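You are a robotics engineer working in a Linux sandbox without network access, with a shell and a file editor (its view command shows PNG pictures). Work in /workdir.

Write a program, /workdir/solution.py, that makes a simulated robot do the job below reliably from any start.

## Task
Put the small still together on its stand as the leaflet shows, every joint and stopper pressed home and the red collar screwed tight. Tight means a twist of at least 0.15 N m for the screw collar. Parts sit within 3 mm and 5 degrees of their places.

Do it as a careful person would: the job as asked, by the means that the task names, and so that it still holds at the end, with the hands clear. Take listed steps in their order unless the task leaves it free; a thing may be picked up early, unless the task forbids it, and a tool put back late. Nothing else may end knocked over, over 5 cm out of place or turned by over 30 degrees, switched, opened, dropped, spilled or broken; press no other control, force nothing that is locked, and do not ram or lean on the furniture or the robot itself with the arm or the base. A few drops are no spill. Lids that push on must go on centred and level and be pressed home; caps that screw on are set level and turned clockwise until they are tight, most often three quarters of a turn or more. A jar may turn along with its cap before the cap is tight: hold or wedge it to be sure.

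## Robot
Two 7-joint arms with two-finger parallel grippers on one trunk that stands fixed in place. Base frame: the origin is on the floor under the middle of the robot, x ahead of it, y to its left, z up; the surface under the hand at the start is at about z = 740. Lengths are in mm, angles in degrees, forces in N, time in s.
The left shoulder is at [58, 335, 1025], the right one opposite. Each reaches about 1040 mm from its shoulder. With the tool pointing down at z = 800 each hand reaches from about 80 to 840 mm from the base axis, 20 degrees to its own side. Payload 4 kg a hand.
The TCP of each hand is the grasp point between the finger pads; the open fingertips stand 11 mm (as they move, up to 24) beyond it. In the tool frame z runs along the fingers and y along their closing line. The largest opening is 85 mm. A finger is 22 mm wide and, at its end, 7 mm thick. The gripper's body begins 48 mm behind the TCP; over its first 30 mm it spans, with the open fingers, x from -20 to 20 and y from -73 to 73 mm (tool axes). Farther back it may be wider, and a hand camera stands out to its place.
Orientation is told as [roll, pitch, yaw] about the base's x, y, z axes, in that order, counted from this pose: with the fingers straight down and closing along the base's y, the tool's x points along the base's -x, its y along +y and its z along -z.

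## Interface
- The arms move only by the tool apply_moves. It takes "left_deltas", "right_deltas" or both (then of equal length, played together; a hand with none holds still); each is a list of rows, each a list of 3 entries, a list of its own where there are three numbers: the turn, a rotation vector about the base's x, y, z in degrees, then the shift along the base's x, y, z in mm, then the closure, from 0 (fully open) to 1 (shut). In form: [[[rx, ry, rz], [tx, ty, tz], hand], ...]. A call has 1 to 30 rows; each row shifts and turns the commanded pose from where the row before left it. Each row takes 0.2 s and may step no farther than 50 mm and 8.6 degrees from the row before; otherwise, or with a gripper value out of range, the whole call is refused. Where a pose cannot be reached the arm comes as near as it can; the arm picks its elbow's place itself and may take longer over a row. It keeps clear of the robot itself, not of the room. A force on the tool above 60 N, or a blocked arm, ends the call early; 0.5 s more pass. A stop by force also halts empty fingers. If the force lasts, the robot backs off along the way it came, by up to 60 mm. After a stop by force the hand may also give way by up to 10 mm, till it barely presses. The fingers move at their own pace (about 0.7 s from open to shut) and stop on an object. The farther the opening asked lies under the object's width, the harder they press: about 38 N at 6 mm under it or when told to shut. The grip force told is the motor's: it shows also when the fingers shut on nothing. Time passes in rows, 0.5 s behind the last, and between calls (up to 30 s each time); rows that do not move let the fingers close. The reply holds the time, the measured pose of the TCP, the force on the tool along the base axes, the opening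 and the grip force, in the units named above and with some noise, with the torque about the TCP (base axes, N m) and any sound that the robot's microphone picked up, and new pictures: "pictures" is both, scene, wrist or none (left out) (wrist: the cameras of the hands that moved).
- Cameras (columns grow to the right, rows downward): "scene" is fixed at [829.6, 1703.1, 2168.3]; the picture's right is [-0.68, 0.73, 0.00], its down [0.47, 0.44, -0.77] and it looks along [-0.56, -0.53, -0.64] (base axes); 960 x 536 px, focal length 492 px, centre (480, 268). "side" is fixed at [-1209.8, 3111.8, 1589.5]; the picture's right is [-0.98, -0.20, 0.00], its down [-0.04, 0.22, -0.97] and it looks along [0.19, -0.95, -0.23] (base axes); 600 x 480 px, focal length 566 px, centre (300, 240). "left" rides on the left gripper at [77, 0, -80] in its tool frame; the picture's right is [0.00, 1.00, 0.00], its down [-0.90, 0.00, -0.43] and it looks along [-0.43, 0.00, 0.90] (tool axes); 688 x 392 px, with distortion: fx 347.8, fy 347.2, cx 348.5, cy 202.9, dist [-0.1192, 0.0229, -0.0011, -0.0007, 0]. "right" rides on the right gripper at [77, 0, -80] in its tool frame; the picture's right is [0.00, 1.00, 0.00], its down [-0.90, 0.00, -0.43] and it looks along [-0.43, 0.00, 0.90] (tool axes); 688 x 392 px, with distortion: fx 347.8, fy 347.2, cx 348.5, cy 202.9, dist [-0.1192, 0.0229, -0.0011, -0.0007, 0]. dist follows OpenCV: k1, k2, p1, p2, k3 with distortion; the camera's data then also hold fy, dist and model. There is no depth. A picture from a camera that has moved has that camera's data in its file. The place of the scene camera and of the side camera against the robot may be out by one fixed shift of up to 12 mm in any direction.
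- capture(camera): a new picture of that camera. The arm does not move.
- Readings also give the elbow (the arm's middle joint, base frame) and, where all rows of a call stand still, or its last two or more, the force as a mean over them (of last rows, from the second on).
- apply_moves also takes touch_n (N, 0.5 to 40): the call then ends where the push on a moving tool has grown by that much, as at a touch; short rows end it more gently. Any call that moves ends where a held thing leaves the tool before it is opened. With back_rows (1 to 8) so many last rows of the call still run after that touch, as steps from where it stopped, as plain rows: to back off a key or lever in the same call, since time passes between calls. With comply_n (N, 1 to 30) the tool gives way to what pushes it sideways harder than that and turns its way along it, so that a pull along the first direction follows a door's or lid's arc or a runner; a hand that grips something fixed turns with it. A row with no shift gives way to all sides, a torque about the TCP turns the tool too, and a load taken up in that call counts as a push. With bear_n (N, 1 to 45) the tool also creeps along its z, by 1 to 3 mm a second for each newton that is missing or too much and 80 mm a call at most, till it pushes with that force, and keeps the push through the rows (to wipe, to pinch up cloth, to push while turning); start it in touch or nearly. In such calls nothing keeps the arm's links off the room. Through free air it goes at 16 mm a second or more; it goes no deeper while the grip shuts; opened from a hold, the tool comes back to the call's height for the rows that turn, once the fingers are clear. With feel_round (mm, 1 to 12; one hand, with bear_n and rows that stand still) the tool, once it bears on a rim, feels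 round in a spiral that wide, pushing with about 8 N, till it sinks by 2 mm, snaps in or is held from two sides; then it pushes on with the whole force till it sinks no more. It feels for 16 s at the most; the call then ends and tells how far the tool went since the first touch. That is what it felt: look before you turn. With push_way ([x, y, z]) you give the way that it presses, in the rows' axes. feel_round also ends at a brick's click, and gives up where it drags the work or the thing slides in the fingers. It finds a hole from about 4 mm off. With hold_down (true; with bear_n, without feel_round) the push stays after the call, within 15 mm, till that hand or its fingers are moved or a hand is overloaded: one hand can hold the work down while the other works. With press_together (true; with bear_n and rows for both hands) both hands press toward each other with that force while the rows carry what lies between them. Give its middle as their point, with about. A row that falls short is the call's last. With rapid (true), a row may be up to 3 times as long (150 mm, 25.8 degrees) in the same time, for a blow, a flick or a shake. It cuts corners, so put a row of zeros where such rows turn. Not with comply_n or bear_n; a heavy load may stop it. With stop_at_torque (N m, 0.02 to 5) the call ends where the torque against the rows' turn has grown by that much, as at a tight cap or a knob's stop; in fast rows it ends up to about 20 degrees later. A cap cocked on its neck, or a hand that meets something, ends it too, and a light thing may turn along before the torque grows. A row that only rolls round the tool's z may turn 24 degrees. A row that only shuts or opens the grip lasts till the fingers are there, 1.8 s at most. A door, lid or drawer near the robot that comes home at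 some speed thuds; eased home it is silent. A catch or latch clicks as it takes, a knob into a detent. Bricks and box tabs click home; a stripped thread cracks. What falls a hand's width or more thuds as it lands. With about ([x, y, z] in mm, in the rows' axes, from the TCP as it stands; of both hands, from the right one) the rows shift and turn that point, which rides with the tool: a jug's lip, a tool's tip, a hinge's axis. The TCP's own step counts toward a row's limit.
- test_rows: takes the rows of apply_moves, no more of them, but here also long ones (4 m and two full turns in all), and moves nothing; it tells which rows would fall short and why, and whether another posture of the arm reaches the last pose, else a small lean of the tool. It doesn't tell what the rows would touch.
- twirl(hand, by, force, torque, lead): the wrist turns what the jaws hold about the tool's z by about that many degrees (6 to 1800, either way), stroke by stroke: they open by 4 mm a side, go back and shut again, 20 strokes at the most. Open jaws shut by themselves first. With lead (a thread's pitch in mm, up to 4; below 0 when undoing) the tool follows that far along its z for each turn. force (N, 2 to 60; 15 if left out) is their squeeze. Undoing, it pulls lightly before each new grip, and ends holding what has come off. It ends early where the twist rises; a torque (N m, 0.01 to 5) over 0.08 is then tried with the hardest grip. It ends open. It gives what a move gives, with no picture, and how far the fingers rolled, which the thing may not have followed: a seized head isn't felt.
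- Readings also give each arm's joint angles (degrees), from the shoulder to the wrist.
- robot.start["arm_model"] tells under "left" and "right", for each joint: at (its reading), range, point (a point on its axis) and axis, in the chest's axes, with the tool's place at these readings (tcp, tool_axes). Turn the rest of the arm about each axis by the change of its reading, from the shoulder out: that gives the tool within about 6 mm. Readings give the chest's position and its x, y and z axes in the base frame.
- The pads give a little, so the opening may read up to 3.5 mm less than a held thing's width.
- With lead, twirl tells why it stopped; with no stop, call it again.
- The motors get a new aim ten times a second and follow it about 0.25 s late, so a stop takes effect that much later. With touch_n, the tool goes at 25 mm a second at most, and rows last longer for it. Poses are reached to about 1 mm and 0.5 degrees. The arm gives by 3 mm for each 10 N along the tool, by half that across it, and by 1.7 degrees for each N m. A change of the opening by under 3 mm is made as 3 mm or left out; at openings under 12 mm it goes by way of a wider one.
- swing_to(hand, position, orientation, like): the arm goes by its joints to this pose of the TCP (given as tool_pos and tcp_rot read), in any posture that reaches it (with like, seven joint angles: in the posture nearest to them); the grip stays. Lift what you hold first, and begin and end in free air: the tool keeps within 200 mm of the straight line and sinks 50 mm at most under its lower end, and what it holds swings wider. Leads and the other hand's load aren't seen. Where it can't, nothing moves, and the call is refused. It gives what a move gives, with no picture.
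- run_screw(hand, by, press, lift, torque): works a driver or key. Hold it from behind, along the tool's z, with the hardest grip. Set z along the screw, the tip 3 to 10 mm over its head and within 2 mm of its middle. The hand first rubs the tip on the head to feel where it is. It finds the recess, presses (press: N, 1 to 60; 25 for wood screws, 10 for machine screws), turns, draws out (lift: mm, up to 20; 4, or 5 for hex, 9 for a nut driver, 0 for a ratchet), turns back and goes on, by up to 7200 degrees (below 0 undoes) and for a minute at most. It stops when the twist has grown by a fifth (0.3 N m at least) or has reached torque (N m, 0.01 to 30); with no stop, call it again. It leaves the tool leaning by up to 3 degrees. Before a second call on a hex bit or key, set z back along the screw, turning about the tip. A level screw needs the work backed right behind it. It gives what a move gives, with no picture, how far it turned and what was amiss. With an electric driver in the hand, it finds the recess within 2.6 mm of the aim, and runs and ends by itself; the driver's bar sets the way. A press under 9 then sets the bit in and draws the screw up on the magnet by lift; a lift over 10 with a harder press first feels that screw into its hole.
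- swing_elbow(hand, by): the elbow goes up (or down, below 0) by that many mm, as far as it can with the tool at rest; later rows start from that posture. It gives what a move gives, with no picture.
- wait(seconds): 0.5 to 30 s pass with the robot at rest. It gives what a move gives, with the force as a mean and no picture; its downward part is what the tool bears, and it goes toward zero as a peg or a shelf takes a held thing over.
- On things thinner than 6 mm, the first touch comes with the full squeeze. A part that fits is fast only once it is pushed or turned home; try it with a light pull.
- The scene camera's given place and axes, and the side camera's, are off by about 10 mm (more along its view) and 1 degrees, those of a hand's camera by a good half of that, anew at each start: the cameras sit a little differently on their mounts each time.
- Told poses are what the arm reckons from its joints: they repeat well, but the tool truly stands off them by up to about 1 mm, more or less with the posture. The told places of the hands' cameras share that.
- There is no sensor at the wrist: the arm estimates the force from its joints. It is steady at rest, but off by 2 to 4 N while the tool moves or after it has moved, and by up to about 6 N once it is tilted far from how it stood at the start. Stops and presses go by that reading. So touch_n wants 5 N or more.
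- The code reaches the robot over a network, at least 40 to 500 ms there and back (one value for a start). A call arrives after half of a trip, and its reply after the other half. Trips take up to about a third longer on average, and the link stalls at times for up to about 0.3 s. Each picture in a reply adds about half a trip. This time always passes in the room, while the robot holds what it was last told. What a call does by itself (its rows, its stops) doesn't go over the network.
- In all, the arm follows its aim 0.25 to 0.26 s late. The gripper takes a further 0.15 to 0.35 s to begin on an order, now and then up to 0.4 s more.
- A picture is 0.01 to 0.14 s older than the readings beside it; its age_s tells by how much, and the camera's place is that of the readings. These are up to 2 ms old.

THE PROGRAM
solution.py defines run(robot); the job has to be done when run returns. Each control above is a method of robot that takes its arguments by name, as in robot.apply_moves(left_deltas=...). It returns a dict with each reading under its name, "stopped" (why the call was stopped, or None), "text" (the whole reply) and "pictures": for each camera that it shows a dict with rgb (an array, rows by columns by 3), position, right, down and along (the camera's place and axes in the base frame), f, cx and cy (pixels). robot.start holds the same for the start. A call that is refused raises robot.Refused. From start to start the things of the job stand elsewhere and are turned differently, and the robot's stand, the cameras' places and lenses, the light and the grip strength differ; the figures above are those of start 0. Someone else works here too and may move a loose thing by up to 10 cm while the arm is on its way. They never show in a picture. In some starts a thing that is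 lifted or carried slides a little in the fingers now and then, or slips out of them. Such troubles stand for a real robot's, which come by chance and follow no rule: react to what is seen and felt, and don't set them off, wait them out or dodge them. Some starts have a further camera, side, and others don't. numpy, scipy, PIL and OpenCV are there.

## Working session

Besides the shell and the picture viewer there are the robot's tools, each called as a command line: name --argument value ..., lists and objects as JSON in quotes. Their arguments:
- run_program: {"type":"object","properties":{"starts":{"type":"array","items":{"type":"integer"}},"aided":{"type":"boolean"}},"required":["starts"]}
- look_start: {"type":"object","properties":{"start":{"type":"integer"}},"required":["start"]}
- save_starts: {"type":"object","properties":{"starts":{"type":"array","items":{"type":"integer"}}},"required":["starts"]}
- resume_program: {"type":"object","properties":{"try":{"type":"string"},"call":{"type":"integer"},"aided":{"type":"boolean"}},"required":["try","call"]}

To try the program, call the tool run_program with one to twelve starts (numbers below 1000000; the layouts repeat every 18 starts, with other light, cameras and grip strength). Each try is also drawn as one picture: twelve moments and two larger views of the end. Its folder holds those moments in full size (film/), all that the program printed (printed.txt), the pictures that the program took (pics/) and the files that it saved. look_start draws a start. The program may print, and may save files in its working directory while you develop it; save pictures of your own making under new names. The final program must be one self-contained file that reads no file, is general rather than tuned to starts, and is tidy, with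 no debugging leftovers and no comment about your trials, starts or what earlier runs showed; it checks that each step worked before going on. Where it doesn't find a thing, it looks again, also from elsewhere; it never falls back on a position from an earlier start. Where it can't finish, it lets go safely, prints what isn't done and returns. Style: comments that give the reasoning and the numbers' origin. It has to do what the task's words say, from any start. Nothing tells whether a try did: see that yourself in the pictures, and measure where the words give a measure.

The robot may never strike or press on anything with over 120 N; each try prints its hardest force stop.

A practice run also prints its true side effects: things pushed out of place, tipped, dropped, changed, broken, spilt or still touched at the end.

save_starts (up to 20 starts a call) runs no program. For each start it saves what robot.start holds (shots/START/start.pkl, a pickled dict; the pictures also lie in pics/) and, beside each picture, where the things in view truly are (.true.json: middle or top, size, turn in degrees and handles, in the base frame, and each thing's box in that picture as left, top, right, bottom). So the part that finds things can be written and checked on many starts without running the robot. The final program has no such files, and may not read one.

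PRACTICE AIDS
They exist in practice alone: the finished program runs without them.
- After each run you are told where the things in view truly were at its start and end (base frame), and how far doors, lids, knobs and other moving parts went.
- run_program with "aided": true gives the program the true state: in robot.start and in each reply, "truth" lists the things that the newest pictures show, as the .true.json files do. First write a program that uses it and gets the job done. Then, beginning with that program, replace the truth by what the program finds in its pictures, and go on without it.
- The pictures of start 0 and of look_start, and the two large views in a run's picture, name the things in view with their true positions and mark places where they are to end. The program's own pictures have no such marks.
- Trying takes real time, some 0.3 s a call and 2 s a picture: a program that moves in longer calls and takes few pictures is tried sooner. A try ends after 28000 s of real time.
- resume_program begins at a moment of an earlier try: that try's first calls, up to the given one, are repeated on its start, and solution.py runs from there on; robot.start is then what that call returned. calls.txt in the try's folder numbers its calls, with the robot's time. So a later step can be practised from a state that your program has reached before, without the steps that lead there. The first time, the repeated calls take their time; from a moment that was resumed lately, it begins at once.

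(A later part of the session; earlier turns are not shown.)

```bash
cd /workdir && cat src/a_head.py src/f_motion.py
```

```text
"""Builds the small still of the leaflet on its stand.

Lengths are in mm, forces in N, angles in degrees. A pose is a 4 x 4 matrix in the base frame.
"""
import contextlib
import itertools
from dataclasses import dataclass, replace

import cv2
import numpy as np
from scipy.linalg import block_diag
from scipy.spatial.transform import Rotation

X, Y, Z = np.eye(3)
NONE = np.zeros(3)
SIDES = ("left", "right")


# ---------------------------------------------------------------- poses

def unit(v):
    v = np.asarray(v, float)
    return v / np.maximum(np.linalg.norm(v, axis=-1, keepdims=True), 1e-12)


def turn(rotvec):
    """Rotation matrices of rotation vectors."""
    v = np.asarray(rotvec, float)
    return Rotation.from_rotvec(v.reshape(-1, 3), degrees=True).as_matrix().reshape(v.shape + (3,))


def turn_of(R):
    """Rotation vectors of rotation matrices."""
    R = np.asarray(R, float)
    return Rotation.from_matrix(R.reshape(-1, 3, 3)).as_rotvec(degrees=True).reshape(R.shape[:-1])


def pose(R=np.eye(3), p=(0.0, 0.0, 0.0)):
    R, p = np.asarray(R, float), np.asarray(p, float)
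    T = np.zeros(np.broadcast_shapes(R.shape[:-2], p.shape[:-1]) + (4, 4))
    T[..., :3, :3], T[..., :3, 3], T[..., 3, 3] = R, p, 1.0
    return T


def spin(angle, axis=Z):
    return pose(turn(np.multiply.outer(angle, axis)))


def shifted(T, by):
    return pose(p=by) @ T


def inverse(T):
    R = np.swapaxes(T[..., :3, :3], -1, -2)
    return pose(R, -np.einsum("...ij,...j->...i", R, T[..., :3, 3]))


def carry(T, points):
    """Points (n x 3) moved by one pose or by each of many."""
    return np.asarray(points, float) @ np.swapaxes(T[..., :3, :3], -1, -2) + T[..., None, :3, 3]


def frame(z, x):
    """The rotation whose z is along z and whose x is as near to x as can be."""
    z = unit(z)
    y = unit(np.cross(z, x))
    return np.stack(np.broadcast_arrays(np.cross(y, z), y, z), -1)


def angle_between(a, b):
    return np.degrees(np.arccos(np.clip(np.sum(unit(a) * unit(b), -1), -1, 1)))


def wrap(angle):
    return (np.asarray(angle) + 180.0) % 360.0 - 180.0


def heading(v):
    return np.degrees(np.arctan2(v[..., 1], v[..., 0]))


def level(angle):
    """The level unit vector with that heading."""
    a = np.radians(angle)
    return np.stack([np.cos(a), np.sin(a), 0 * a], -1)



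# ---------------------------------------------------------------- moving

class Trouble(Exception):
    """A step didn't work out; the text says how."""


class NoWay(Trouble):
    """No free way was found; the arm stands in free air."""


def hand_balls(*gaps):
    """The hand at these openings as balls (x, y, z, radius) in the tool frame; the fingertips' corners are sharp."""
    balls = []
    for gap, s in itertools.product(gaps, (1, -1)):
        tip, y = fingertip(gap), gap / 2
        balls += [(x, s * (y + 3.75), tip - z, 3.75) for x in (-7.3, 0, 7.3) for z in (3.75, 11, 18, 26, 34)]
        balls += [(x, s * (y + out), tip - 0.3, 0.3) for x in (-10.7, 0, 10.7) for out in (0.3, 6.8)]
        balls += [(x, s * (y + 9.5), tip - z, 4.5) for x in (-4, 4) for z in (10, 18, 26, 34)]
        balls += [(x, s * (y + out), tip - z, 9) for x in (-11, 0, 11) for out, z in ((9.2, 46), (23, 52))]
        balls += [(x, s * (y + 20 + (85 - gap) * k), tip - z, 12) for x in (-8, 8) for k, z in ((0.1, 68), (0.2, 88))]
    balls += [(x, y, -76, 11) for x in (-9, 9) for y in (-18, 0, 18)]
    balls += [(0, 0, -z, r) for z, r in ((108, 42), (135, 42), (170, 42), (210, 44), (250, 48))]
    # The camera on its stalk, the housing that stands out behind it, and the box on the other side.
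    balls += [(80, -10, -95, 20), (80, 10, -95, 20), (53, 0, -110, 13), *((52, y, -150, 24) for y in (-28, 0, 28))]
    balls += [(-44, y, z, 13.5) for y in (-8, 8) for z in (-91, -111)]
    return np.array(balls)


def part_balls(name):
    """A part as a row of balls inside each of its pieces and small ones round both rims of it."""
    balls = []
    for r in PARTS[name].rods:
        length, R = np.linalg.norm(r.b - r.a), frame(r.b - r.a, [0.8, 0.6, 0.01])
        size, around = min(max(r.ra, r.rb), length / 2), level(np.linspace(0, 360, 3 + int(r.rb / 2.5), endpoint=False)) @ R.T
        balls += [(*p, size) for p in np.linspace(r.a + size * R[:, 2], r.b - size * R[:, 2], int(np.ceil(length / 15)))]
        balls += [(*p, 1.0) for p in (*(r.a + (r.ra - 1) * around), *(r.b + (r.rb - 1) * around))]
    return np.array(balls)


def room_for(balls, T, solids, far=40.0):
    """The least distance to the solids of the balls, carried by each of the poses."""
    T, best = np.asarray(T), [[]]
    for some in np.array_split(T.reshape(-1, 4, 4), 1 + T.size * len(balls) // 1_000_000):
        best.append((solids.distance(carry(some, balls[:, :3]), far + 50) - balls[:, 3]).min(-1))
    return np.minimum(np.concatenate(best), far).reshape(T.shape[:-2])


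def between(T0, T1, share):
    """Poses at these shares of the straight way from T0 to T1."""
    share = np.asarray(share, float)[..., None]
    return pose(turn(share * turn_of(T1[:3, :3] @ T0[:3, :3].T)) @ T0[:3, :3], T0[:3, 3] + share * (T1[:3, 3] - T0[:3, 3]))


class Arm:
    """One arm with its hand and camera. All poses here are true ones: told poses plus the eye's shift."""
    SWIVELS = np.array([0, 20, -20, 45, -45, 70, -70.0])
    STIFFNESS = 1.6  # N for each mm that the aim lies beyond a touch, as measured on the bench

    def __init__(self, robot, side):
        self.robot, self.side, self.sign = robot, side, 1 if side == "left" else -1
        self.kin, self.eye, self.other = Kinematics(robot.start, side), Eye(), None
        self.closure, self.lag, self.random = 0.0, np.zeros(3), np.random.default_rng(0)
        self.holds, self.grip = None, None  # a part's name and its pose in the tool
        self.claim = Solids()  # the room that its next moves need
        self.heard, self.unloaded = 0, 0.0  # the snaps in its replies; the upward force read before a touch
        self.note(robot.start)

    def note(self, reply):
        self.told, self.q = told_pose(reply, self.side), np.array(reply[self.side + "_joint angles"], float)
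        self.gap, self.squeeze = reply[self.side + "_finger_gap"], reply[self.side + "_grip_force"]
        self.force = np.array(reply[self.side + "_wrist_force"])

    def call(self, control, **arguments):
        """Runs one of the robot's controls, listens for joints that snap home and watches over what both hands hold."""
        try:
            reply = getattr(self.robot, control)(**arguments)
        except self.robot.Refused as refusal:
            raise NoWay(f"{control} was refused: {refusal}") from None
        self.heard += sum(line.count("snap") for line in reply["text"].splitlines() if line.startswith("heard"))
        if control == "capture":
            return reply
        self.note(reply)
        self.other.note(reply)
        for arm in (self, self.other):
            # Empty fingers get to the opening asked of them, and press only if that is none.
            if arm.holds and arm.gap < OPEN * (1 - arm.closure) + 0.6 and (arm.squeeze < 2 or arm.gap < 1.6):
                name, arm.holds = arm.holds, None
                raise Trouble(f"the {name} slipped out of the fingers")
        # A thing also "leaves the tool" where it only slides, or where both fingertips had pressed on it.
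        if reply["stopped"] and control != "twirl" and not any(why in reply["stopped"] for why in ("was asked", "left the tool")):
            raise Trouble(f"the {self.side} arm was {reply['stopped']}")
        return reply

    @property
    def snaps(self):
        return self.heard + self.other.heard

    @property
    def T(self):
        return shifted(self.told, self.eye.shift + self.lag)

    def view(self):
        view = View(self.call("capture", camera=self.side)["pictures"][self.side], self.eye, self.gap)
        # The told places of tool and camera differ by one shift, which is averaged here.
        self.lag += 0.3 * (view.told[:3, 3] - self.told[:3, 3] - self.lag)
        return view

    def rows(self, rows, **options):
        """Plays rows of a turn and a shift each; tells whether they ended at a touch."""
        rows = [[[float(v) for v in rotation], [float(v) for v in shift], float(self.closure)] for rotation, shift in rows]
        return bool(self.call("apply_moves", **{self.side + "_deltas": rows}, **options)["stopped"])

    def move(self, T, step=20.0, touch=None):
        """Goes straight to T in rows of at most that many mm, or till the push on the tool has grown by
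        touch N. Tells whether it stopped short; after a touch the arm lets up."""
        for _ in range(1 if touch else 3):
            rotation, shift = turn_of(T[:3, :3] @ self.T[:3, :3].T), T[:3, 3] - self.T[:3, 3]
            # A turn of one degree moves the ends of a held part by up to 1.5 mm.
            count = int(max(1, np.ceil(np.linalg.norm(shift) / step), np.ceil(np.linalg.norm(rotation) / min(6, step / 1.5))))
            if not any(self.rows([(rotation / count, shift / count)] * min(30, count - done), **{"touch_n": touch} if touch else {})
                       for done in range(0, count, 30)):
                return False
        return True

    def settle(self, T):
        """Goes to T and makes up for what the arm falls short."""
        for _ in range(3):
            self.move(T, step=8)
            if np.linalg.norm(T[:3, 3] - self.T[:3, 3]) < 0.25:
                break
        self.unloaded = self.force[2]

    def press(self, force, give, step=3.0):
        """From a touch, pushes down till something snaps home, that force is met or the tool has sunk by
        give, and lets up again."""
        top, snaps, pushed = self.T[2, 3], self.snaps, 0.0
        while self.snaps == snaps and self.force[2] - self.unloaded < force and top - self.T[2, 3] < give and pushed < give + force:
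            more = np.clip((force + 1 - self.force[2] + self.unloaded) / self.STIFFNESS, 1, step)
            self.rows([(NONE, -more * Z), (NONE, NONE), (NONE, NONE)])
            pushed += more
        # First the arm's own give is taken back, then that of the glassware.
        self.rows([(NONE, (pushed - top + self.T[2, 3] - 0.5) / 3 * Z)] * 3)
        for _ in range(3):
            if self.force[2] - self.unloaded > 4:
                self.rows([(NONE, min(2, (self.force[2] - self.unloaded - 1) / self.STIFFNESS) * Z), (NONE, NONE)])

    def set_gap(self, gap):
        self.closure = float(np.clip(1 - gap / OPEN, 0, 1))
        self.rows([(NONE, NONE)])

    def swing(self, q, T=None, piece=60):
        """Goes by the joints to q, in pieces short enough for swing_to to keep to that line."""
        q0, count = self.q, int(np.ceil(np.abs(q - self.q).max() / piece + 1e-6))
        for i in range(1, count + 1):
            like = q0 + (q - q0) * i / count
            goal = shifted(T, -self.eye.shift - self.lag) if T is not None and i == count else self.kin.forward(like)[0]
            try:
                aim = dict(hand=self.side, position=goal[:3, 3].tolist(), orientation=told_angles(goal), like=like.tolist())
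                if self.call("swing_to", **aim)["stopped"]:
                    self.call("swing_to", **aim)
            except NoWay:
                if piece < 20:
                    raise
                return self.swing(q, T, piece / 4)

    def solids(self, *without, q=None):
        """The arm as it stands, or as it would in the posture q."""
        T, joints, _ = self.kin.forward(self.q if q is None else q)
        T, joints = self.T if q is None else T, joints[[1, 3, 5]]
        links = [Solids.cylinder(a - 50 * unit(b - a), b + 50 * unit(b - a), 55) for a, b in zip(joints, joints[1:])]
        held = [PARTS[self.holds].solids.at(T @ self.grip)] if self.holds not in (None, *without) else []
        extras = [Solids.box((35, -22, -118), (97, 22, -78)), Solids.box((30, -44, -170), (72, 44, -130)),
                  Solids.box((-53, -16, -120), (-32, 16, -83))]
        return Solids.union([*links, Solids.union([hand_solids(self.gap), *extras]).at(T), *held])

    def sweep(self, q, way):
        """All that the arm takes up as it goes through these poses from the posture q."""
        return Solids.union(self.solids(q=(q := self.kin.follow(q, T)[0])) for T in way)

    def balls(self):
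        """The hand and what it holds."""
        if not self.holds:
            return hand_balls(self.gap)
        held = part_balls(self.holds)
        return np.concatenate([hand_balls(self.gap), np.c_[carry(self.grip, held[:, :3]), held[:, 3]]])

    def link_room(self, q, solids):
        """The least distance of upper arm and forearm to the solids, and of the hand to the arm's own foot."""
        T, points, _ = self.kin.forward(q)
        share = np.linspace(0.25, 1, 4)[:, None]
        links = np.concatenate([points[..., [i], :] + share * (points[..., [i + 2], :] - points[..., [i], :]) for i in (1, 3)], -2)
        foot = Solids.cylinder(self.kin.shoulder - 300 * Z, self.kin.shoulder + 80 * Z, 70)
        own = foot.distance(carry(T, [(0, 0, z) for z in (0, -100, -200, -300)])).min(-1) - 60
        return np.minimum(solids.distance(links, 160).min(-1) - 55, own)

    def rooms(self, q, solids):
        """For each posture, the distance to the solids of each ball and last of the links, up to 40 mm."""
        balls = self.balls()
        each = solids.distance(carry(self.kin.forward(q)[0], balls[:, :3]), 90) - balls[:, 3]
        return np.minimum(np.concatenate([each, self.link_room(q, solids)[..., None] - 10], -1), 40)

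    def room(self, q, solids):
        return self.rooms(q, solids).min(-1)

    def strain(self, T):
        """A quick guess at the cost that reach() would find for each pose."""
        swivel, flip = (a.ravel() for a in np.meshgrid(self.SWIVELS, (1, -1)))
        q, ok = self.kin.postures(T[..., None, :, :], swivel, flip)
        return np.where(ok & (self.kin.slack(q) > 9), np.abs(swivel) / 30 + self.awkward(q), np.inf).min(-1)

    def awkward(self, q):
        # Near a joint's end the arm would swing its elbow out by itself; a straight wrist spins.
        return np.maximum(0, 30 - self.kin.slack(q)) / 6 + np.maximum(0, 25 - np.abs(q[..., 5])) / 5

    def reach(self, ways, solids):
        """For each way (n x k poses, gone through by straight moves) the best posture at its first pose,
        and that posture's cost, which is infinite where there is none."""
        swivel, flip = (a.ravel() for a in np.meshgrid(self.SWIVELS, (1, -1)))
        q, ok = self.kin.postures(ways[:, :1], swivel, flip)
        way, kind = np.nonzero(ok)
        cost, now = np.abs(swivel[kind]) / 30, q[way, kind]
        first = now = self.kin.follow(now, ways[way, 0])[0] if len(way) else now
        for k in range(ways.shape[1] if len(way) else 0):
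            now, fine = self.kin.follow(now, ways[way, k])
            slack, room = self.kin.slack(now), self.link_room(now, solids)
            hard = self.awkward(now) + np.maximum(0, 70 - room) / 20
            cost = cost + np.where(fine & (slack > 9) & (room > 30), hard / ways.shape[1], np.inf)
        costs = np.full(ok.shape, np.inf)
        costs[way, kind], q[way, kind] = cost, first
        best = np.arange(len(q)), np.argmin(costs + np.abs(q - self.q).sum(-1) / 400, 1)
        return q[best], costs[best]

    def path(self, goal, solids):
        """Postures that lead to the goal by straight lines in the joints, clear of the solids."""
        ends = np.array([self.q, goal])
        spare = self.rooms(ends, solids) - 2

        def free(a, b):
            q = np.linspace(a, b, 2 + int(np.abs(b - a).max() / 1.5))
            # Each ball keeps 25 mm, but less near an end where it has less itself.
            away = np.maximum(0, np.abs(q[:, None] - ends).max(-1, keepdims=True) - 4)
            need = np.minimum(25, (spare + 0.8 * away).min(1))
            return np.all(self.rooms(q[::6], solids) >= need[::6]) and np.all(self.rooms(q, solids) >= need)
        if free(*ends):
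            return [goal]
        # A tree grows from either end, mostly toward postures with the hand raised, till the two meet.
        random, trees = self.random, [[(q, None)] for q in ends]
        for attempt in range(400):
            tree, other = trees[attempt % 2], trees[1 - attempt % 2]
            aim = ends[0] + random.uniform(-0.1, 1.1) * (ends[1] - ends[0]) + random.normal(0, 8 + attempt / 8, 7)
            aim = np.clip(aim - [0, random.uniform(0, 25), 0, 0, 0, 0, 0], self.kin.low + 10, self.kin.high - 10)
            near = min(tree, key=lambda node: np.linalg.norm(node[0] - aim))
            aim = near[0] + (aim - near[0]) * min(1, random.uniform(15, 70) / np.abs(aim - near[0]).max())
            if self.kin.slack(aim) > 5 and free(near[0], aim):
                tree.append((aim, near))
                meet = min(other, key=lambda node: np.linalg.norm(node[0] - aim))
                if free(aim, meet[0]):
                    break
        else:
            raise NoWay(f"no free way for the {self.side} arm")

        def trail(node):
            return [node[0], *trail(node[1])] if node else []
        steps = trail(tree[-1])[::-1] + trail(meet)
        steps, short = steps if tree is trees[0] else steps[::-1], []
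        while len(steps) > 1:
            steps = steps[next(i for i in range(len(steps) - 1, 0, -1) if i == 1 or free(steps[0], steps[i])):]
            short.append(steps[0])
        return short

    def back_off(self, solids):
        """Draws the hand back along its fingers till it is clear, as far as the arm reaches."""
        way = self.T @ pose(p=-np.outer(np.arange(20, 121, 10.0), Z))
        q, reached = self.kin.follow(np.tile(self.q, (len(way), 1)), way, 6)
        way = way[:max(1, np.cumprod(reached & (self.kin.slack(q) > 6)).sum())]
        self.move(way[np.argmax(room_for(self.balls(), way, solids, 28))], step=8)
        self.claim = Solids()

    def travel(self, q, T, solids):
        """Goes to the pose T in the posture q. Where room is short, it sets out upward and comes down from above."""
        way = shifted(self.T, np.outer(np.arange(0, 31, 5.0), Z))
        room = room_for(self.balls(), way, solids)
        if room[0] < min(6, room.min() + 1, room[-1] - 10) and self.kin.follow(self.q, way[-1])[1]:
            say("  rise", room)
            self.move(way[-1], step=5)
        over, reached = self.kin.follow(q, shifted(T, 35 * Z))
        roomier = reached and self.room(over, solids) - 5 > self.room(q, solids) < 25
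        for step in self.path(over, solids) if roomier else self.path(q, solids)[:-1]:
            self.swing(step)
        self.swing(q, T)
```

```bash
cd /workdir && cat src/h_bench.py src/d_things.py
```

```text
# ---------------------------------------------------------------- knowing what is where

AT_REST = doubt(3, 10, 10, 1.5)  # a part that rests as it usually does
ASKEW = doubt(10, 10, 10, 6)  # one that leans on something or lies on top of it
UNMOVED = doubt(0.5, 1, 0.5, 0.5)
MAST = Solids.box((-160, -110, 0), (60, 110, 1700))


def room_round(stand):
    """The bench with the walls ahead and on the right and the next table on the left. The stand is bolted
    to the bench's middle; these distances from it are measured."""
    boxes = [((-800, -612, -700), (447, 602, 0)), ((-900, -900, -700), (700, -612, 1500)),
             ((447, -900, -700), (700, 900, 1500)), ((-900, 602, -700), (700, 1200, 60))]
    return Solids.union([*(Solids.box(stand + low, stand + high) for low, high in boxes), MAST])


def at_rest(name, T, table):
    """The usual rest that T is near to, at T's place and heading; or T itself if there is none."""
    middle = PARTS[name].middle
    for rest in usual_rests(name, table):
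        if name not in BRANCHED:
            # A round part is rolled about its axis till the same side is up.
            rest = rest @ spin(heading(rest[2, :3]) - heading(T[2, :3]))
        off = angle_between(rest[2, :3], T[2, :3])
        if off < 4.5 and abs((carry(T, [middle]) - carry(rest, [middle]))[0, 2]) < 2.5:
            R = turn(off * unit(np.cross(T[:3, :3] @ rest[2, :3], Z))) @ T[:3, :3]
            return pose(R, np.append(carry(T, [middle])[0, :2], carry(rest, [middle])[0, 2]) - R @ middle)
    return T


class Bench:
    """The two arms and what they know of the things before them."""

    def __init__(self, robot):
        self.arms = [Arm(robot, side) for side in SIDES]
        self.arms[0].other, self.arms[1].other = self.arms[::-1]
        self.places, self.fitted = {}, []
        # Till the stand is found, all that the parts, the leaflet or the wall might take up is avoided.
        self.room = Solids.union([Solids.box((200, -700, 0), (1100, 700, TABLE + 160)), MAST,
                                  Solids.box((880, -330, 0), (1100, 330, TABLE + 270)),
                                  Solids.box((-300, -900, 0), (1100, -490, 2000))])

    @property
    def table(self):
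        return self.places["stand"][2, 3]

    def loose(self):
        """The parts that are known to lie about."""
        return [name for name in PARTS if name in self.places and name not in self.fitted]

    def missing(self):
        return PARTS.keys() - self.places.keys()

    def all_places(self):
        """The places of the things that stand and of those that are held."""
        return {**self.places, **{arm.holds: arm.T @ arm.grip for arm in self.arms if arm.holds}}

    def things(self, *without):
        return Solids.union(SHAPES[name].solids.at(T) for name, T in self.places.items() if name not in without)

    def world(self, arm, *without):
        """All that this arm has to keep clear of."""
        return Solids.union([self.room, self.things(*without), arm.other.solids(), arm.other.claim])

    def screens(self, *without):
        """What may hide a thing's edges; a little smaller than it is, so that what rests on it shows."""
        things = Solids.union(SHAPES[name].opaque.at(T) for name, T in self.all_places().items() if name not in without)
        return Solids(things.T, things.half - 1.5, things.round)

    def view(self, arm):
        view, other = arm.view(), arm.other
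        view.other_arm = other.solids(other.holds)
        return view

    def go(self, arm, way, make_room=True):
        """Brings an arm to the first of these poses, in a posture from which it can go through them all,
        and has the other arm make room for that."""
        way, other = np.reshape(way, (-1, 4, 4)), arm.other
        q, cost = arm.reach(way[None], Solids.union([self.room, self.things()]))
        if not np.isfinite(cost[0]):
            raise NoWay(f"the {arm.side} arm can't reach its place")
        arm.claim = arm.sweep(q[0], way[[0, len(way) // 2, -1]])
        if make_room:
            other.claim = Solids()
            if other.room(other.q, arm.claim) < 40:
                self.park(other)
        try:
            arm.travel(q[0], way[0], self.world(arm))
        except NoWay:
            if not make_room:
                raise
            self.park(other)
            arm.travel(q[0], way[0], self.world(arm))

    def park(self, arm, make_room=True):
        """Takes an arm out of the way, high up on its own side."""
        spots = np.array([(340, 370, 1100), (200, 440, 1130), (520, 430, 1200), (120, 470, 1300)]) * (1, arm.sign, 1)
        T = pose(turn(np.outer(np.arange(0, 360, 45.0), Z))[:, None] @ turn([[0, 0, 0], [0, -30, 0], [0, -20, 0], [0, -70, 0]]) @ TOOL_DOWN, spots)
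        T, world = T.reshape(-1, 4, 4), Solids.union([self.room, self.things(), arm.other.solids()])
        q, cost = arm.reach(T[:, None], world)
        cost += np.abs(q - arm.q).max(1) / 40 + np.arange(len(T)) % 4 / 2 + (40 - arm.room(q, world)) / 2
        cost += (40 - arm.room(q, arm.other.claim)) / 2
        try:
            if np.abs(q[np.argmin(cost)] - arm.q).max() > 10:
                arm.travel(q[np.argmin(cost)], T[np.argmin(cost)], world)
        except NoWay:
            if not make_room:
                raise
            self.park(arm.other, False)
            self.park(arm, False)

    def overlook(self, spots):
        """Pictures straight down on these spots from 410 mm, or from higher up where the still is in the way."""
        views = []
        for arm in self.arms:
            self.park(arm.other)
            for x, y in (spot for spot in spots if (spot[1] > 0) == (arm.sign > 0)):
                high = [pose(frame(-Z, -Y), (x, y, TABLE + up)) @ inverse(arm.eye.mount) for up in (410, 480, 550)]
                for T in (T for T in high if room_for(arm.balls(), T, self.world(arm)) > 15):
                    with contextlib.suppress(NoWay):
                        self.go(arm, T)
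                        views.append(self.view(arm))
                        break
        return views

    def survey(self):
        """Pictures of the whole bench; each spot shows in two or more."""
        return self.overlook([(x, side * y) for side in (1, -1)
                              for x, y in ((380, 130), (610, 130), (820, 150), (820, 370), (610, 370), (380, 370))])

    def volume(self, views, low=None, high=None):
        """Sorts the views' pixels by colour, leaving out those of the fixtures that have it themselves."""
        stand = self.places["stand"][:3, 3]
        for view in views:
            view.classify(Solids.box(stand + (-320, -603, -40), stand + (440, 600, -2)),
                          Solids.union([STAND.solids.at(self.places["stand"]), Solids.box(stand + (215, -215, 0), stand + (420, 215, 260))]))
            for name in FIXTURES.keys() & self.places.keys():
                own = {"stand": ("white", "black"), "leaflet": COLOURS}.get(name, ("brown",))
                view.unknown[view.cover(FIXTURES[name].solids.at(self.places[name]))] |= sum(1 << COLOURS.index(c) for c in own)
        return Volume(views, stand[:2] - (320, 605) if low is None else low, stand[:2] + (445, 605) if high is None else high)

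    def get_to_know(self):
        """Finds out how the cameras sit and where the fixtures and the parts are."""
        fingers, self.places = [], {}
        for arm in self.arms:
            self.park(arm)
            arm.eye = Eye()
            for gap in (OPEN, 50, 17, OPEN):
                arm.set_gap(gap)
                fingers.append(arm.view())
            if rough_mount(fingers[-4:]) < 0.3:
                raise Trouble(f"the {arm.side} camera doesn't show its fingers")
        calibrate(fingers, [])
        views = self.survey()
        for view in views:
            view.classify(Solids.box((330, -480, TABLE - 40), (980, 500, TABLE - 2)), Solids.box((760, -310, TABLE), (1100, 330, TABLE + 260)))
        volume = Volume(views, (300, -400), (760, 400))
        for name, shape in FIXTURES.items():
            found = search(shape, volume, [pose(p=(0, 0, TABLE + 4.5 * (name == "leaflet")))], doubt(0.02, 5, 10, 3),
                           yaws=np.arange(-20, 21, 2.0))
            if not found:
                raise Trouble(f"the {name} wasn't found")
            self.places[name] = found[0][1]
            volume = self.volume(views)
        self.places = dict(zip(FIXTURES, calibrate(fingers + views, [(FIXTURES[name], self.places[name]) for name in FIXTURES])))
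        self.room = room_round(self.places["stand"][:3, 3])
        self.take_stock(views, 0.35)

    def fits(self, name, views):
        """How well a part shows at its place, from 0 to 1. One that is there reaches 0.6 to 0.9."""
        return self.measure(name, self.places[name], views, UNMOVED)[1] if name in self.places else 0.0

    def take_stock(self, views, good=0.6):
        """Goes through pictures of the whole bench for the parts that are missing or have moved. One that
        fits less than good in its usual rests may have fallen, and is sought in all others too."""
        for name in self.loose():
            if self.fits(name, views) < 0.45:
                del self.places[name]
        sought, volume = [name for name in PARTS if name in self.missing()], self.volume(views)
        self.find(sought, volume, usual_rests, AT_REST)
        for name in sorted(sought, key=lambda name: -self.fits(name, views)):
            # With the other parts known, the search isn't led astray by them.
            if self.fits(name, views) < 0.6:
                self.find([name], volume, usual_rests, AT_REST)
            if self.fits(name, views) < good:
                self.find_askew(name, volume)
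            if 0 < self.fits(name, views) < 0.6:
                self.inspect(name)

    def find(self, names, volume, rests, sure):
        """Looks for these parts anew, wherever no other thing is known to be."""
        for name in names:
            self.places.pop(name, None)
        candidates = []
        for name in names:
            taken = self.things(*("wide rack", "long rack") * (IN_RACK.get(name, RACK_TOP) < RACK_TOP))
            found = search(PARTS[name], volume, rests(name, self.table), sure, self.screens(), taken)
            candidates += [(score, name, T) for score, T in found if score > 0.15 and taken.distance(carry(T, PARTS[name].core)).min() > -2]
        for _, name, T in share_out(candidates) if candidates else ():
            self.places[name] = at_rest(name, T, self.table)

    def find_askew(self, name, volume):
        """Tries all odd rests of a part, and takes one that fits clearly better than the place it has."""
        T, score = self.places.get(name), self.fits(name, volume.views)
        self.find([name], volume, odd_rests, ASKEW)
        if T is not None and self.fits(name, volume.views) < score + 0.05:
            self.places[name] = T

    def inspect(self, name):
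        """Looks closely for a part within 100 mm of where it was last seen."""
        middle = carry(self.places[name], [PARTS[name].middle])[0]
        arm = self.arms[int(middle[1] < 0)]
        self.park(arm.other)
        views = self.look(arm, middle + 100 * level(np.arange(0, 360, 90.0)), 3, name, lowest=50)
        volume = self.volume(views, middle[:2] - 190, middle[:2] + 190)
        unmoved, score = self.measure(name, self.places[name], views, AT_REST)
        self.find([name], volume, usual_rests, AT_REST)
        if self.fits(name, views) < 0.55:
            self.find_askew(name, volume)
        if self.fits(name, views) < score - 0.1:
            self.places[name] = at_rest(name, unmoved, self.table)
        if self.fits(name, views) < 0.35:
            self.places.pop(name, None)

    def look(self, arm, points, count, *about, lowest=25):
        """Close pictures of these points on the things named in about, from well different sides."""
        points, views = np.asarray(points, float), []
        middle = (points.min(0) + points.max(0)) / 2
        size = np.linalg.norm(points - middle, axis=1).max()
        bearing, rise, far, roll = (a.ravel() for a in np.meshgrid(
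            np.arange(0, 360, 15.0), (lowest, lowest + 15, lowest + 30), max(175, 2.3 * size) * np.array([1, 1.25, 1.55]), (0, 90, 180, 270.0)))
        out = np.cos(np.radians(rise))[:, None] * level(bearing) + np.sin(np.radians(rise))[:, None] * Z
        cameras = pose(frame(-out, np.cross(Z, out)), middle + far[:, None] * out) @ spin(roll)
        tools, world, arm.claim = cameras @ inverse(arm.eye.mount), self.world(arm), Solids()
        # Rays go to a ring round each point; white behind a point makes frosted glass hard to see.
        ends = (points[:, None] + 9 * level(np.arange(0, 360, 60.0))).reshape(-1, 3)
        eyes = cameras[:, None, :3, 3]
        hidden = Solids.union([self.things(*about), arm.other.solids(*about)]).cross(ends + 12 * unit(eyes - ends), eyes)
        # The things in question hide each other too, where they stand far apart like the two towers.
        own = Solids.union(SHAPES[name].solids.at(T) for name, T in self.all_places().items() if name in about)
        hidden = (hidden | own.cross(ends + 70 * unit(eyes - ends), eyes, grow=4)).mean(1)
        white = Solids.union(FIXTURES[name].solids.at(self.places[name]) for name in ("stand", "leaflet"))
        cost = 8 * hidden + 3 * white.cross(ends, ends + 900 * unit(ends - eyes)).mean(1) + far / 60 + (rise - lowest) / 40
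        # The hand stays off the table as far as it can, since a loose part may have been moved.
        room, height = room_for(arm.balls(), tools, world, 45), room_for(arm.balls(), tools, self.room, 100)
        cost += np.where(room > 22, arm.strain(tools) + (45 - room) / 20 + (100 - height) / 30, np.inf)
        while len(views) < count and np.isfinite(cost.min()):
            near = np.linalg.norm(tools[:, :3, 3] - arm.T[:3, 3], axis=1) / 500
            best = np.argsort(cost + near)[:min(12, np.isfinite(cost).sum())]
            q, strain = arm.reach(tools[best, None], world)
            cost[best] += np.maximum(0, strain - arm.strain(tools[best]))
            k = np.argmin((cost + near)[best] + np.abs(q - arm.q).max(1) / 150)
            if cost[best[k]] < cost.min() + 1.5:
                with contextlib.suppress(NoWay):
                    arm.travel(q[k], tools[best[k]], Solids.union([self.room, self.things(), arm.other.solids()]))
                    views.append(self.view(arm))
                    # The next line of sight should cross this one at 60 to 120 degrees.
                    cost += np.maximum(0, np.abs(out @ out[best[k]]) - 0.5) * 14
                cost[best[k]] = np.inf
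        return views

    def measure(self, name, T, views, sure, tries=np.eye(4)[None]):
        """The pose near T that fits the views best and how well it does, from 0 to 1. tries are other
        poses to start from, in the thing's own frame."""
        return best_fit(SHAPES[name], T, views, sure, self.screens(name), tries)


# ---------------------------------------------------------------- the things of the job
# Sizes are measured on the parts. A part's frame has its origin at the middle of its lower end and
# its z upward as it sits in the still; x points to its side branch, where it has one.

def cone(z=0.0, x=0.0):
    return rod(z, z + 21, 9.3, "white", x, foot=8.0)


def socket(top, x=0.0, length=22.0, r=12.3):
    return rod(top - length, top, r, "white", x, bore=r - 2.4)


TABLE = 740.0  # told by the task
SPAN = 120.0  # between the two pegs, and so between the bridge's legs
PARTS = {
    "heating block": Shape([rod(0, 40, 28.3, rim="white", bore=22)]),
    "cork mat": Shape([rod(0, 8, 28.8, "brown", bore=8.5)]),
    "flask": Shape([rod(0, 52, 20), rod(52, 61, 16), socket(82)]),
    "cooling block": Shape([rod(0, 38, 25.8, "blue", rim="white", bore=17.5)]),
    "column": Shape([cone(), rod(21, 28, 16.5), rod(28, 130, 11.5), socket(151)]),
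    "receiver": Shape([rod(0, 44, 16), socket(68)]),
    "gauze": Shape([rod(0, 88, 6.8, "copper")]),
    "adaptor": Shape([cone(), rod(21, 40, 12), socket(61), tube((10, 0, 28), (44, 0, 28), 5),
                      rod(22, 39, 10, x=45), socket(56, x=45, length=17, r=10.2)]),
    "sleeve": Shape([rod(0, 65, 21.9, "yellow", rim="white", bore=14.7)]),
    "condenser": Shape([cone(), rod(21, 88, 16), socket(109), *(tube((16, 0, z), (29.7, 0, z), 3.6, "green") for z in (32.4, 75))],
                       probes=[((0, 0, z), "blue") for z in range(35, 80, 6)]),
    "drying tube": Shape([rod(0, 16, 7.2, "white", foot=6.3), rod(16, 55, 11), rod(20, 50, 9.2, "brown"), rod(55, 69, 9)]),
    "bridge": Shape([cone(), rod(21, 40, 12), socket(60, length=20), tube((10, 0, 29), (110, 0, 49), 6),
                     cone(7, SPAN), rod(28, 67, 12, x=SPAN), rod(67, 80, 9, x=SPAN)]),
    "plug": Shape([rod(0.5, 10, 4.8, "green"), rod(10, 21.8, 8.8, "green")]),
    "bush": Shape([rod(0, 14, 6.3, "white", bore=3.3)]),
    "stopper": Shape([rod(0, 17, 6.9, "purple", foot=5.9), rod(17, 30.8, 11.5, "purple")]),
    "collar": Shape([rod(0, 21, 13, "red", rim="white", bore=4.2)]),
    "thermometer": Shape([rod(0, 46, 3), rod(46, 56, 7, "black"), rod(56, 103, 2.7, "white")]),
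}
PARTS["flask"].band(39.5, 43.5, 20, "red")  # this tells it from the receiver
HOT_TIP = np.array([SPAN, 0, 7])  # the end of the bridge's cone for the column
SQUAT = ("heating block", "cork mat", "cooling block")  # too wide to lie on their sides
BRANCHED = ("adaptor", "condenser", "bridge")  # all others are round about their z
# Tilt and roll of the rests that are not plain: on both ends, on a branch, on a thicker end.
RESTS = {"adaptor": [(29, 0), (90, 87), (90, -87)], "bridge": [(3, 0), (90, 90), (90, -90)], "column": [(92, 0)],
         "condenser": [(90, roll) for roll in (66, -66, 85, -85)], "stopper": [(72, 0)]}
IN_RACK = {"gauze": 4.0, "thermometer": 4.0, "bush": 26.0, "collar": 26.0}  # their lower ends above the table

# The stand and the racks have their origin on the table under their middle and their length along y.
STAND_TOP, RACK_TOP = 20.5, 26.0
STAND = Shape(boxes=[Solids.box((-50, -125, 0), (50, 125, STAND_TOP)), Solids.box((-12, -146, 0), (12, 146, 9)),
                     *(Solids.cylinder((0, y, 0), (0, y, 37), 8) for y in (SPAN / 2, -SPAN / 2))])
STAND.circle(np.array([0, SPAN / 2, STAND_TOP]), Z, -36, "white", FACE)
STAND.slab(49.75, 124.5, STAND_TOP, "white", "white")
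STAND.probes += [((x * s, y * t, STAND_TOP), "not white") for x, y in ((68, 90), (36, 142)) for s in (1, -1) for t in (1, -1)]


def rack(half_x, half_y):
    shape = Shape(boxes=[Solids.box((-half_x, -half_y, 0), (half_x, half_y, RACK_TOP))])
    shape.slab(half_x + 0.1, half_y + 0.1, RACK_TOP, "white", "brown")
    shape.probes += [((0, s * (half_y + 15), RACK_TOP), "not brown") for s in (1, -1)]
    shape.probes += [((s * (half_x + 15), y, RACK_TOP), "not brown") for s in (1, -1) for y in (-80, 80)]
    return shape


LONG_RACK, WIDE_RACK = rack(28, 140), rack(58, 125)

# The leaflet's origin is the middle of its lower edge; it leans away from the robot.
LEAN = turn([0, 28.8, 0])
LEAFLET = Shape(boxes=[Solids.box((0, -210, 0), (8, 210, 298)).at(pose(LEAN)), Solids.box((0, -210, -5), (195, 210, 2)),
                       Solids.box((60, -180, 0), (195, 180, 110))])
LEAFLET.line((0, -200, 0), (0, 200, 0), -LEAN[:, 0], -LEAN[:, 2], "white", 24)
for _y in (-210, 210):
    LEAFLET.line(LEAN @ (0, _y, 10), LEAN @ (0, _y, 150), -LEAN[:, 0], np.sign(_y) * Y, "white", 10)
LEAFLET.probes += [(LEAN @ (0, y, z), "white") for y in (-204, -100, 0, 100, 204) for z in (6, 60)]
LEAFLET.probes += [((-6, y, 0), "not white") for y in (-190, -100, 0, 100, 190)]
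LEAFLET.probes += [((10, y, 20), "not white") for y in (-220, 220)]
FIXTURES = {"stand": STAND, "leaflet": LEAFLET, "wide rack": WIDE_RACK, "long rack": LONG_RACK}
SHAPES = {**FIXTURES, **PARTS}

# The pieces by which a part may be held, as numbers of its rods; and for a grasp of a short part from
# end to end, the heights of its ends and the radius of the smaller one.
HANDLES = {"heating block": [0], "cork mat": [0], "flask": [0, 2], "cooling block": [0], "column": [0, 2, 3],
           "receiver": [0, 1], "gauze": [0], "adaptor": [0, 2, 5], "sleeve": [0], "condenser": [0, 1, 2],
           "drying tube": [1, 3], "bridge": [2, 3, 5], "plug": [1], "bush": [0], "stopper": [1], "collar": [0],
           "thermometer": [1, 2]}
ENDS = {"plug": (0.5, 21.8, 4.8), "stopper": (0, 30.8, 5.9), "bush": (0, 14, 6.3), "drying tube": (0, 69, 6.3),
        "adaptor": (0, 61, 8), "collar": (0, 21, 9), "cork mat": (0, 8, 28), "heating block": (0, 40, 28),
        "cooling block": (0, 38, 25)}


# How far under a part's width the fingers are sent: the foam and the rubber give 1 mm for 4 and for
# 9 N and have to stay round; all other parts get the full squeeze.
SQUEEZE = {**dict.fromkeys(PARTS, 15.0), "sleeve": 4.5, "bush": 3.5}
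PLAY = ("stand", "heating block", "cork mat", "cooling block", "gauze", "sleeve")  # not centred by a joint


@dataclass
class Step:
    """The part goes straight down onto or into its base, till its origin is at seat in the base's frame."""
    name: str
    base: str
    seat: tuple
    depth: float  # how far the two overlap then
    press: float = 0.0  # the push that sends a joint or stopper home
    yaw: float = None  # the heading of a branched part's x
    short: float = 0.0  # how far above its seat the fingers have to let go of it


# The leaflet's order. A ground joint snaps home at about 16 N.
STEPS = [
    Step("heating block", "stand", (0, SPAN / 2, STAND_TOP + 1.5), 15),
    Step("cork mat", "stand", (0, -SPAN / 2, STAND_TOP + 1.5), 15),
    Step("flask", "heating block", (0, 0, 14), 26),
    Step("cooling block", "stand", (0, -SPAN / 2, STAND_TOP + 9.5), 7),
    Step("column", "flask", (0, 0, 61), 21, press=25),
    Step("receiver", "cooling block", (0, 0, 14), 24),
    Step("gauze", "column", (0, 0, 28.5), 122.5, short=46),
    Step("adaptor", "receiver", (0, 0, 47), 21, press=25, yaw=-90),
    Step("sleeve", "column", (0, 0, 28), 123),
    Step("condenser", "adaptor", (0, 0, 40), 21, press=25, yaw=0),
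    Step("drying tube", "adaptor", (45, 0, 40), 16, press=25),
    Step("bridge", "condenser", (0, 0, 88.5), 21, press=25, yaw=90),
    Step("plug", "drying tube", (0, 0, 59), 10, press=25),
    Step("bush", "bridge", (SPAN, 0, 75), 5),
    Step("stopper", "bridge", (0, 0, 43), 17, press=25),
    Step("collar", "bridge", (SPAN, 0, 70.3), 19, short=7.5),
    Step("thermometer", "collar", (0, 0, -27), 48),
]


# ---------------------------------------------------------------- the hand

OPEN = 85.0
CAMERA = pose(frame([-0.4305, 0, 0.9026], Y), [77, 0, -80])  # the told place of a hand's camera


def fingertip(gap):
    """How far the fingertips stand beyond the TCP: a 57.5 mm link carries them from 11 to 24 mm."""
    return np.sqrt(57.5 ** 2 - (gap / 2 - 5.5) ** 2) - 33.0


def hand_solids(gap):
    tip, solids = fingertip(gap), []
    for s in (1, -1):
        y = s * gap / 2
        solids += [Solids.box((-11, y, tip - 38), (11, y + s * 7.5, tip)),
                   Solids.box((-8, y, tip - 50), (8, y + s * 14, tip - 5)),
                   Solids.box((-20, y, tip - 62), (20, y + s * 18, tip - 37)),
                   Solids.box((-14, y, tip - 85), (14, y + s * 32, tip - 42)),
                   Solids.box((-20, s * 8, -80), (20, y + s * 14, tip - 58))]
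    return Solids.union([*solids, Solids.cylinder((0, 0, -330), (0, 0, -70), 46)])


def finger_shape(gap):
    """The dark outline of the pads and the light strips on their sides, as the hand's camera sees them."""
    tip, shape = fingertip(gap), Shape()
    for s in (1, -1):
        y = s * gap / 2
        shape.line((-7, y, tip), (7, y, tip), -s * Y, Z, "black", 5)
        shape.line((-11, y, tip - 28), (-11, y, tip - 5), -s * Y, -X, "black", 7)
        shape.line((11, y + s * 1.5, tip - 34), (11, y + s * 1.5, tip - 5), X, -s * Y, "white", 7)
        shape.line((11, y + s * 6.6, tip - 34), (11, y + s * 6.6, tip - 12), X, s * Y, "white", 6)
        shape.line((11, y + s * 3, tip - 37.5), (11, y + s * 6, tip - 37.5), X, -Z, "white", 3)
    return shape
```

```bash
cd /workdir && ls runs | tail -30; ls runs | wc -l; cat tmp/dbg.py; df -h . | tail -1
```

```text
016_start45
016_start46
016_start50
016_start51
016_start52
016_start53
017_start54
017_start55
017_start56
017_start57
017_start58
017_start60
017_start61
017_start62
017_start63
017_start65
017_start69
017_start70
018_start72
018_start73
018_start74
018_start75
018_start77
018_start78
018_start80
018_start82
018_start84
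018_start85
018_start86
018_start88
78

import pickle,time,re,base64,zlib
TRUE={"heating block":"heating block","cork mat":"cork mat","flask":"boiling flask","cooling block":"cooling block","column":"fractionating column","receiver":"graduated receiver","gauze":"copper gauze roll","adaptor":"vent adaptor","sleeve":"lagging sleeve","condenser":"coil condenser","drying tube":"drying tube","bridge":"still bridge","plug":"vent plug","bush":"sealing bush","stopper":"joint stopper","collar":"screw collar","thermometer":"stem thermometer"}
TRUTH={};CALLS=[0];JOB=[];START={};CLOCK=[0];FINE=False
np.set_printoptions(precision=1,suppress=True,linewidth=200)
def say(*a):
    t=' '.join('%.2f'%x if isinstance(x,(float,np.floating)) else re.sub(r'\s+',' ',str(x)).replace('[ ','[').replace('-0. ','0 ').replace('. ',' ').replace('.]',']') for x in a if x is not None)
    with open('say.txt','a') as f: f.write('%d %s%s\n'%(CALLS[0],t,'' if t[0]==' ' else ' @%d'%CLOCK[0]))
def off(name,T):
    t=TRUTH.get(TRUE.get(name))
    if t: return 'err%s t%s'%(carry(T,[PARTS[name].middle])[0]-t['centre'],t.get('tilt'))
class Spy:
    def __init__(s,r): s.r=r;s.start={**START,**r.start};s.Refused=r.Refused
    def __getattr__(s,n):
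        def f(**k):
            try: r=getattr(s.r,n)(**k)
            except s.r.Refused as e: say('  refused',n,str(e));raise
            CALLS[0]+=1;CLOCK[0]=r.get('clock',CLOCK[0])
            tr=r.get('truth') or []
            for t in (tr['things'] if isinstance(tr,dict) else tr): TRUTH[t['name']]=t
            odd=[l for l in r['text'].split('\n') if l and not re.match(r'(left|right)[_ ]|clock|chest|taken|stops so far|stopped in row \d+ \(\w+ hand\): the force on the tool changed by as',l)]
            if odd and n!='capture' and n!='twirl': say('  note',' | '.join(odd)[:200])
            with open('text.txt','a') as f: f.write('#%d %s %s\n%s\n'%(CALLS[0],n,{a:b for a,b in k.items() if 'deltas' not in a and a not in('position','orientation','like')},r['text']))
            return r
        return f
_view=Arm.view
def view(self):
    v=_view(self)
    if JOB:
        j=JOB[0];v.call=CALLS[0]
        pickle.dump(dict(side=self.side,lens=v.lens,told=v.told,gap=v.gap,grey=self.eye.grey,mount=self.eye.mount,shift=self.eye.shift,places=dict(j.places),fitted=list(j.fitted),truth=dict(TRUTH),jpg=cv2.imencode('.jpg',v.rgb,[1,96,cv2.IMWRITE_JPEG_SAMPLING_FACTOR,cv2.IMWRITE_JPEG_SAMPLING_FACTOR_444])[1],
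            arms=[(a.T,a.q,a.gap,a.holds,a.grip) for a in j.arms]),open('v%04d.pkl'%CALLS[0],'wb'))
    return v
Arm.view=view
_press=Arm.press
def press(self,force,give,step=3.0):
    out,z0,rows=[],self.T[2,3],self.rows
    def logged(*a,**k):
        r=rows(*a,**k);out.append('%.1f:%.0f'%(self.T[2,3]-z0,self.force[2]));side.append(self.force[:2]);return r
    self.rows,side=logged,[]
    try: return _press(self,force,give,1.5 if FINE else step)
    finally: del self.rows;say('  press',' '.join(out),side[-2] if len(side)>1 else None)
Arm.press=press
def wrap_log(name):
    f=getattr(Job,name)
    def g(self,*a,**k):
        before=dict(self.places);r=f(self,*a,**k)
        ch=[n for n in PARTS if (n in before)!=(n in self.places) or n in before and np.abs(before[n]-self.places[n]).max()>0.01]
        def bad(n):
            t=TRUTH.get(TRUE[n]);return not t or np.linalg.norm(carry(self.places[n],[PARTS[n].middle])[0]-t['centre'])>3.5
        if len(ch)>8: ch=[n for n in ch if n not in self.places or TRUTH and bad(n)]
        say(name,[x for x in a if isinstance(x,str)],'; '.join('%s %s'%(n,'%s t%d %s'%(carry(self.places[n],[PARTS[n].middle])[0].round(),angle_between(self.places[n][:3,2],Z),off(n,self.places[n]) or '') if n in self.places else 'gone') for n in ch),'missing',sorted(self.missing()));return r
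    setattr(Job,name,g)
wrap_log('take_stock');wrap_log('inspect')
_advance=Job.advance
def advance(self,step):
    if not any(a.holds for a in self.arms):
        pickle.dump(dict(start={k:v for k,v in START.items() if k!='pictures' and k!='truth'},places=self.places,fitted=self.fitted,arms=[(a.eye.mount,a.eye.shift,a.eye.grey,a.lag,a.closure) for a in self.arms],calls=CALLS[0]),open('s%04d.pkl'%CALLS[0],'wb'))
    return _advance(self,step)
Job.advance=advance
_init=Job.__init__
def init(self,robot): _init(self,robot);JOB.append(self)
Job.__init__=init
_run=run
def run(robot):
    import traceback
    if 'RESUME' in globals():
        S=pickle.loads(zlib.decompress(base64.b64decode(RESUME[min(RESUME,key=lambda t:abs(t-robot.start['clock']))])));START.update(S['start']);CALLS[0]=S['calls']
        K=Kinematics.__init__;Kinematics.__init__=lambda s,start,side:K(s,S['start'],side)
        def prepare(self):
            self.places,self.fitted=S['places'],S['fitted'];self.room=room_round(self.places['stand'][:3,3]);self.unfound=self.missing();self.home=set(self.fitted)
            for a,x in zip(self.arms,S['arms']): a.eye.mount,a.eye.shift,a.eye.grey,a.lag,a.closure=x
            for a in self.arms: a.set_gap(OPEN*(1-a.closure))
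            if 'patch' in globals(): patch(self)
        Job.prepare=prepare;_do=Job.do;Job.do=lambda s,step:None if step.name in s.home else _do(s,step)
    else: START.update(robot.start)
    try: _run(Spy(robot))
    except Exception: say(traceback.format_exc()[-700:]);print(traceback.format_exc()[-300:])
    print('cpu',round(time.process_time()),'calls',CALLS[0],'fitted',len(JOB[0].fitted))
/dev/vda        252G  6.0G   76G   8% /
```

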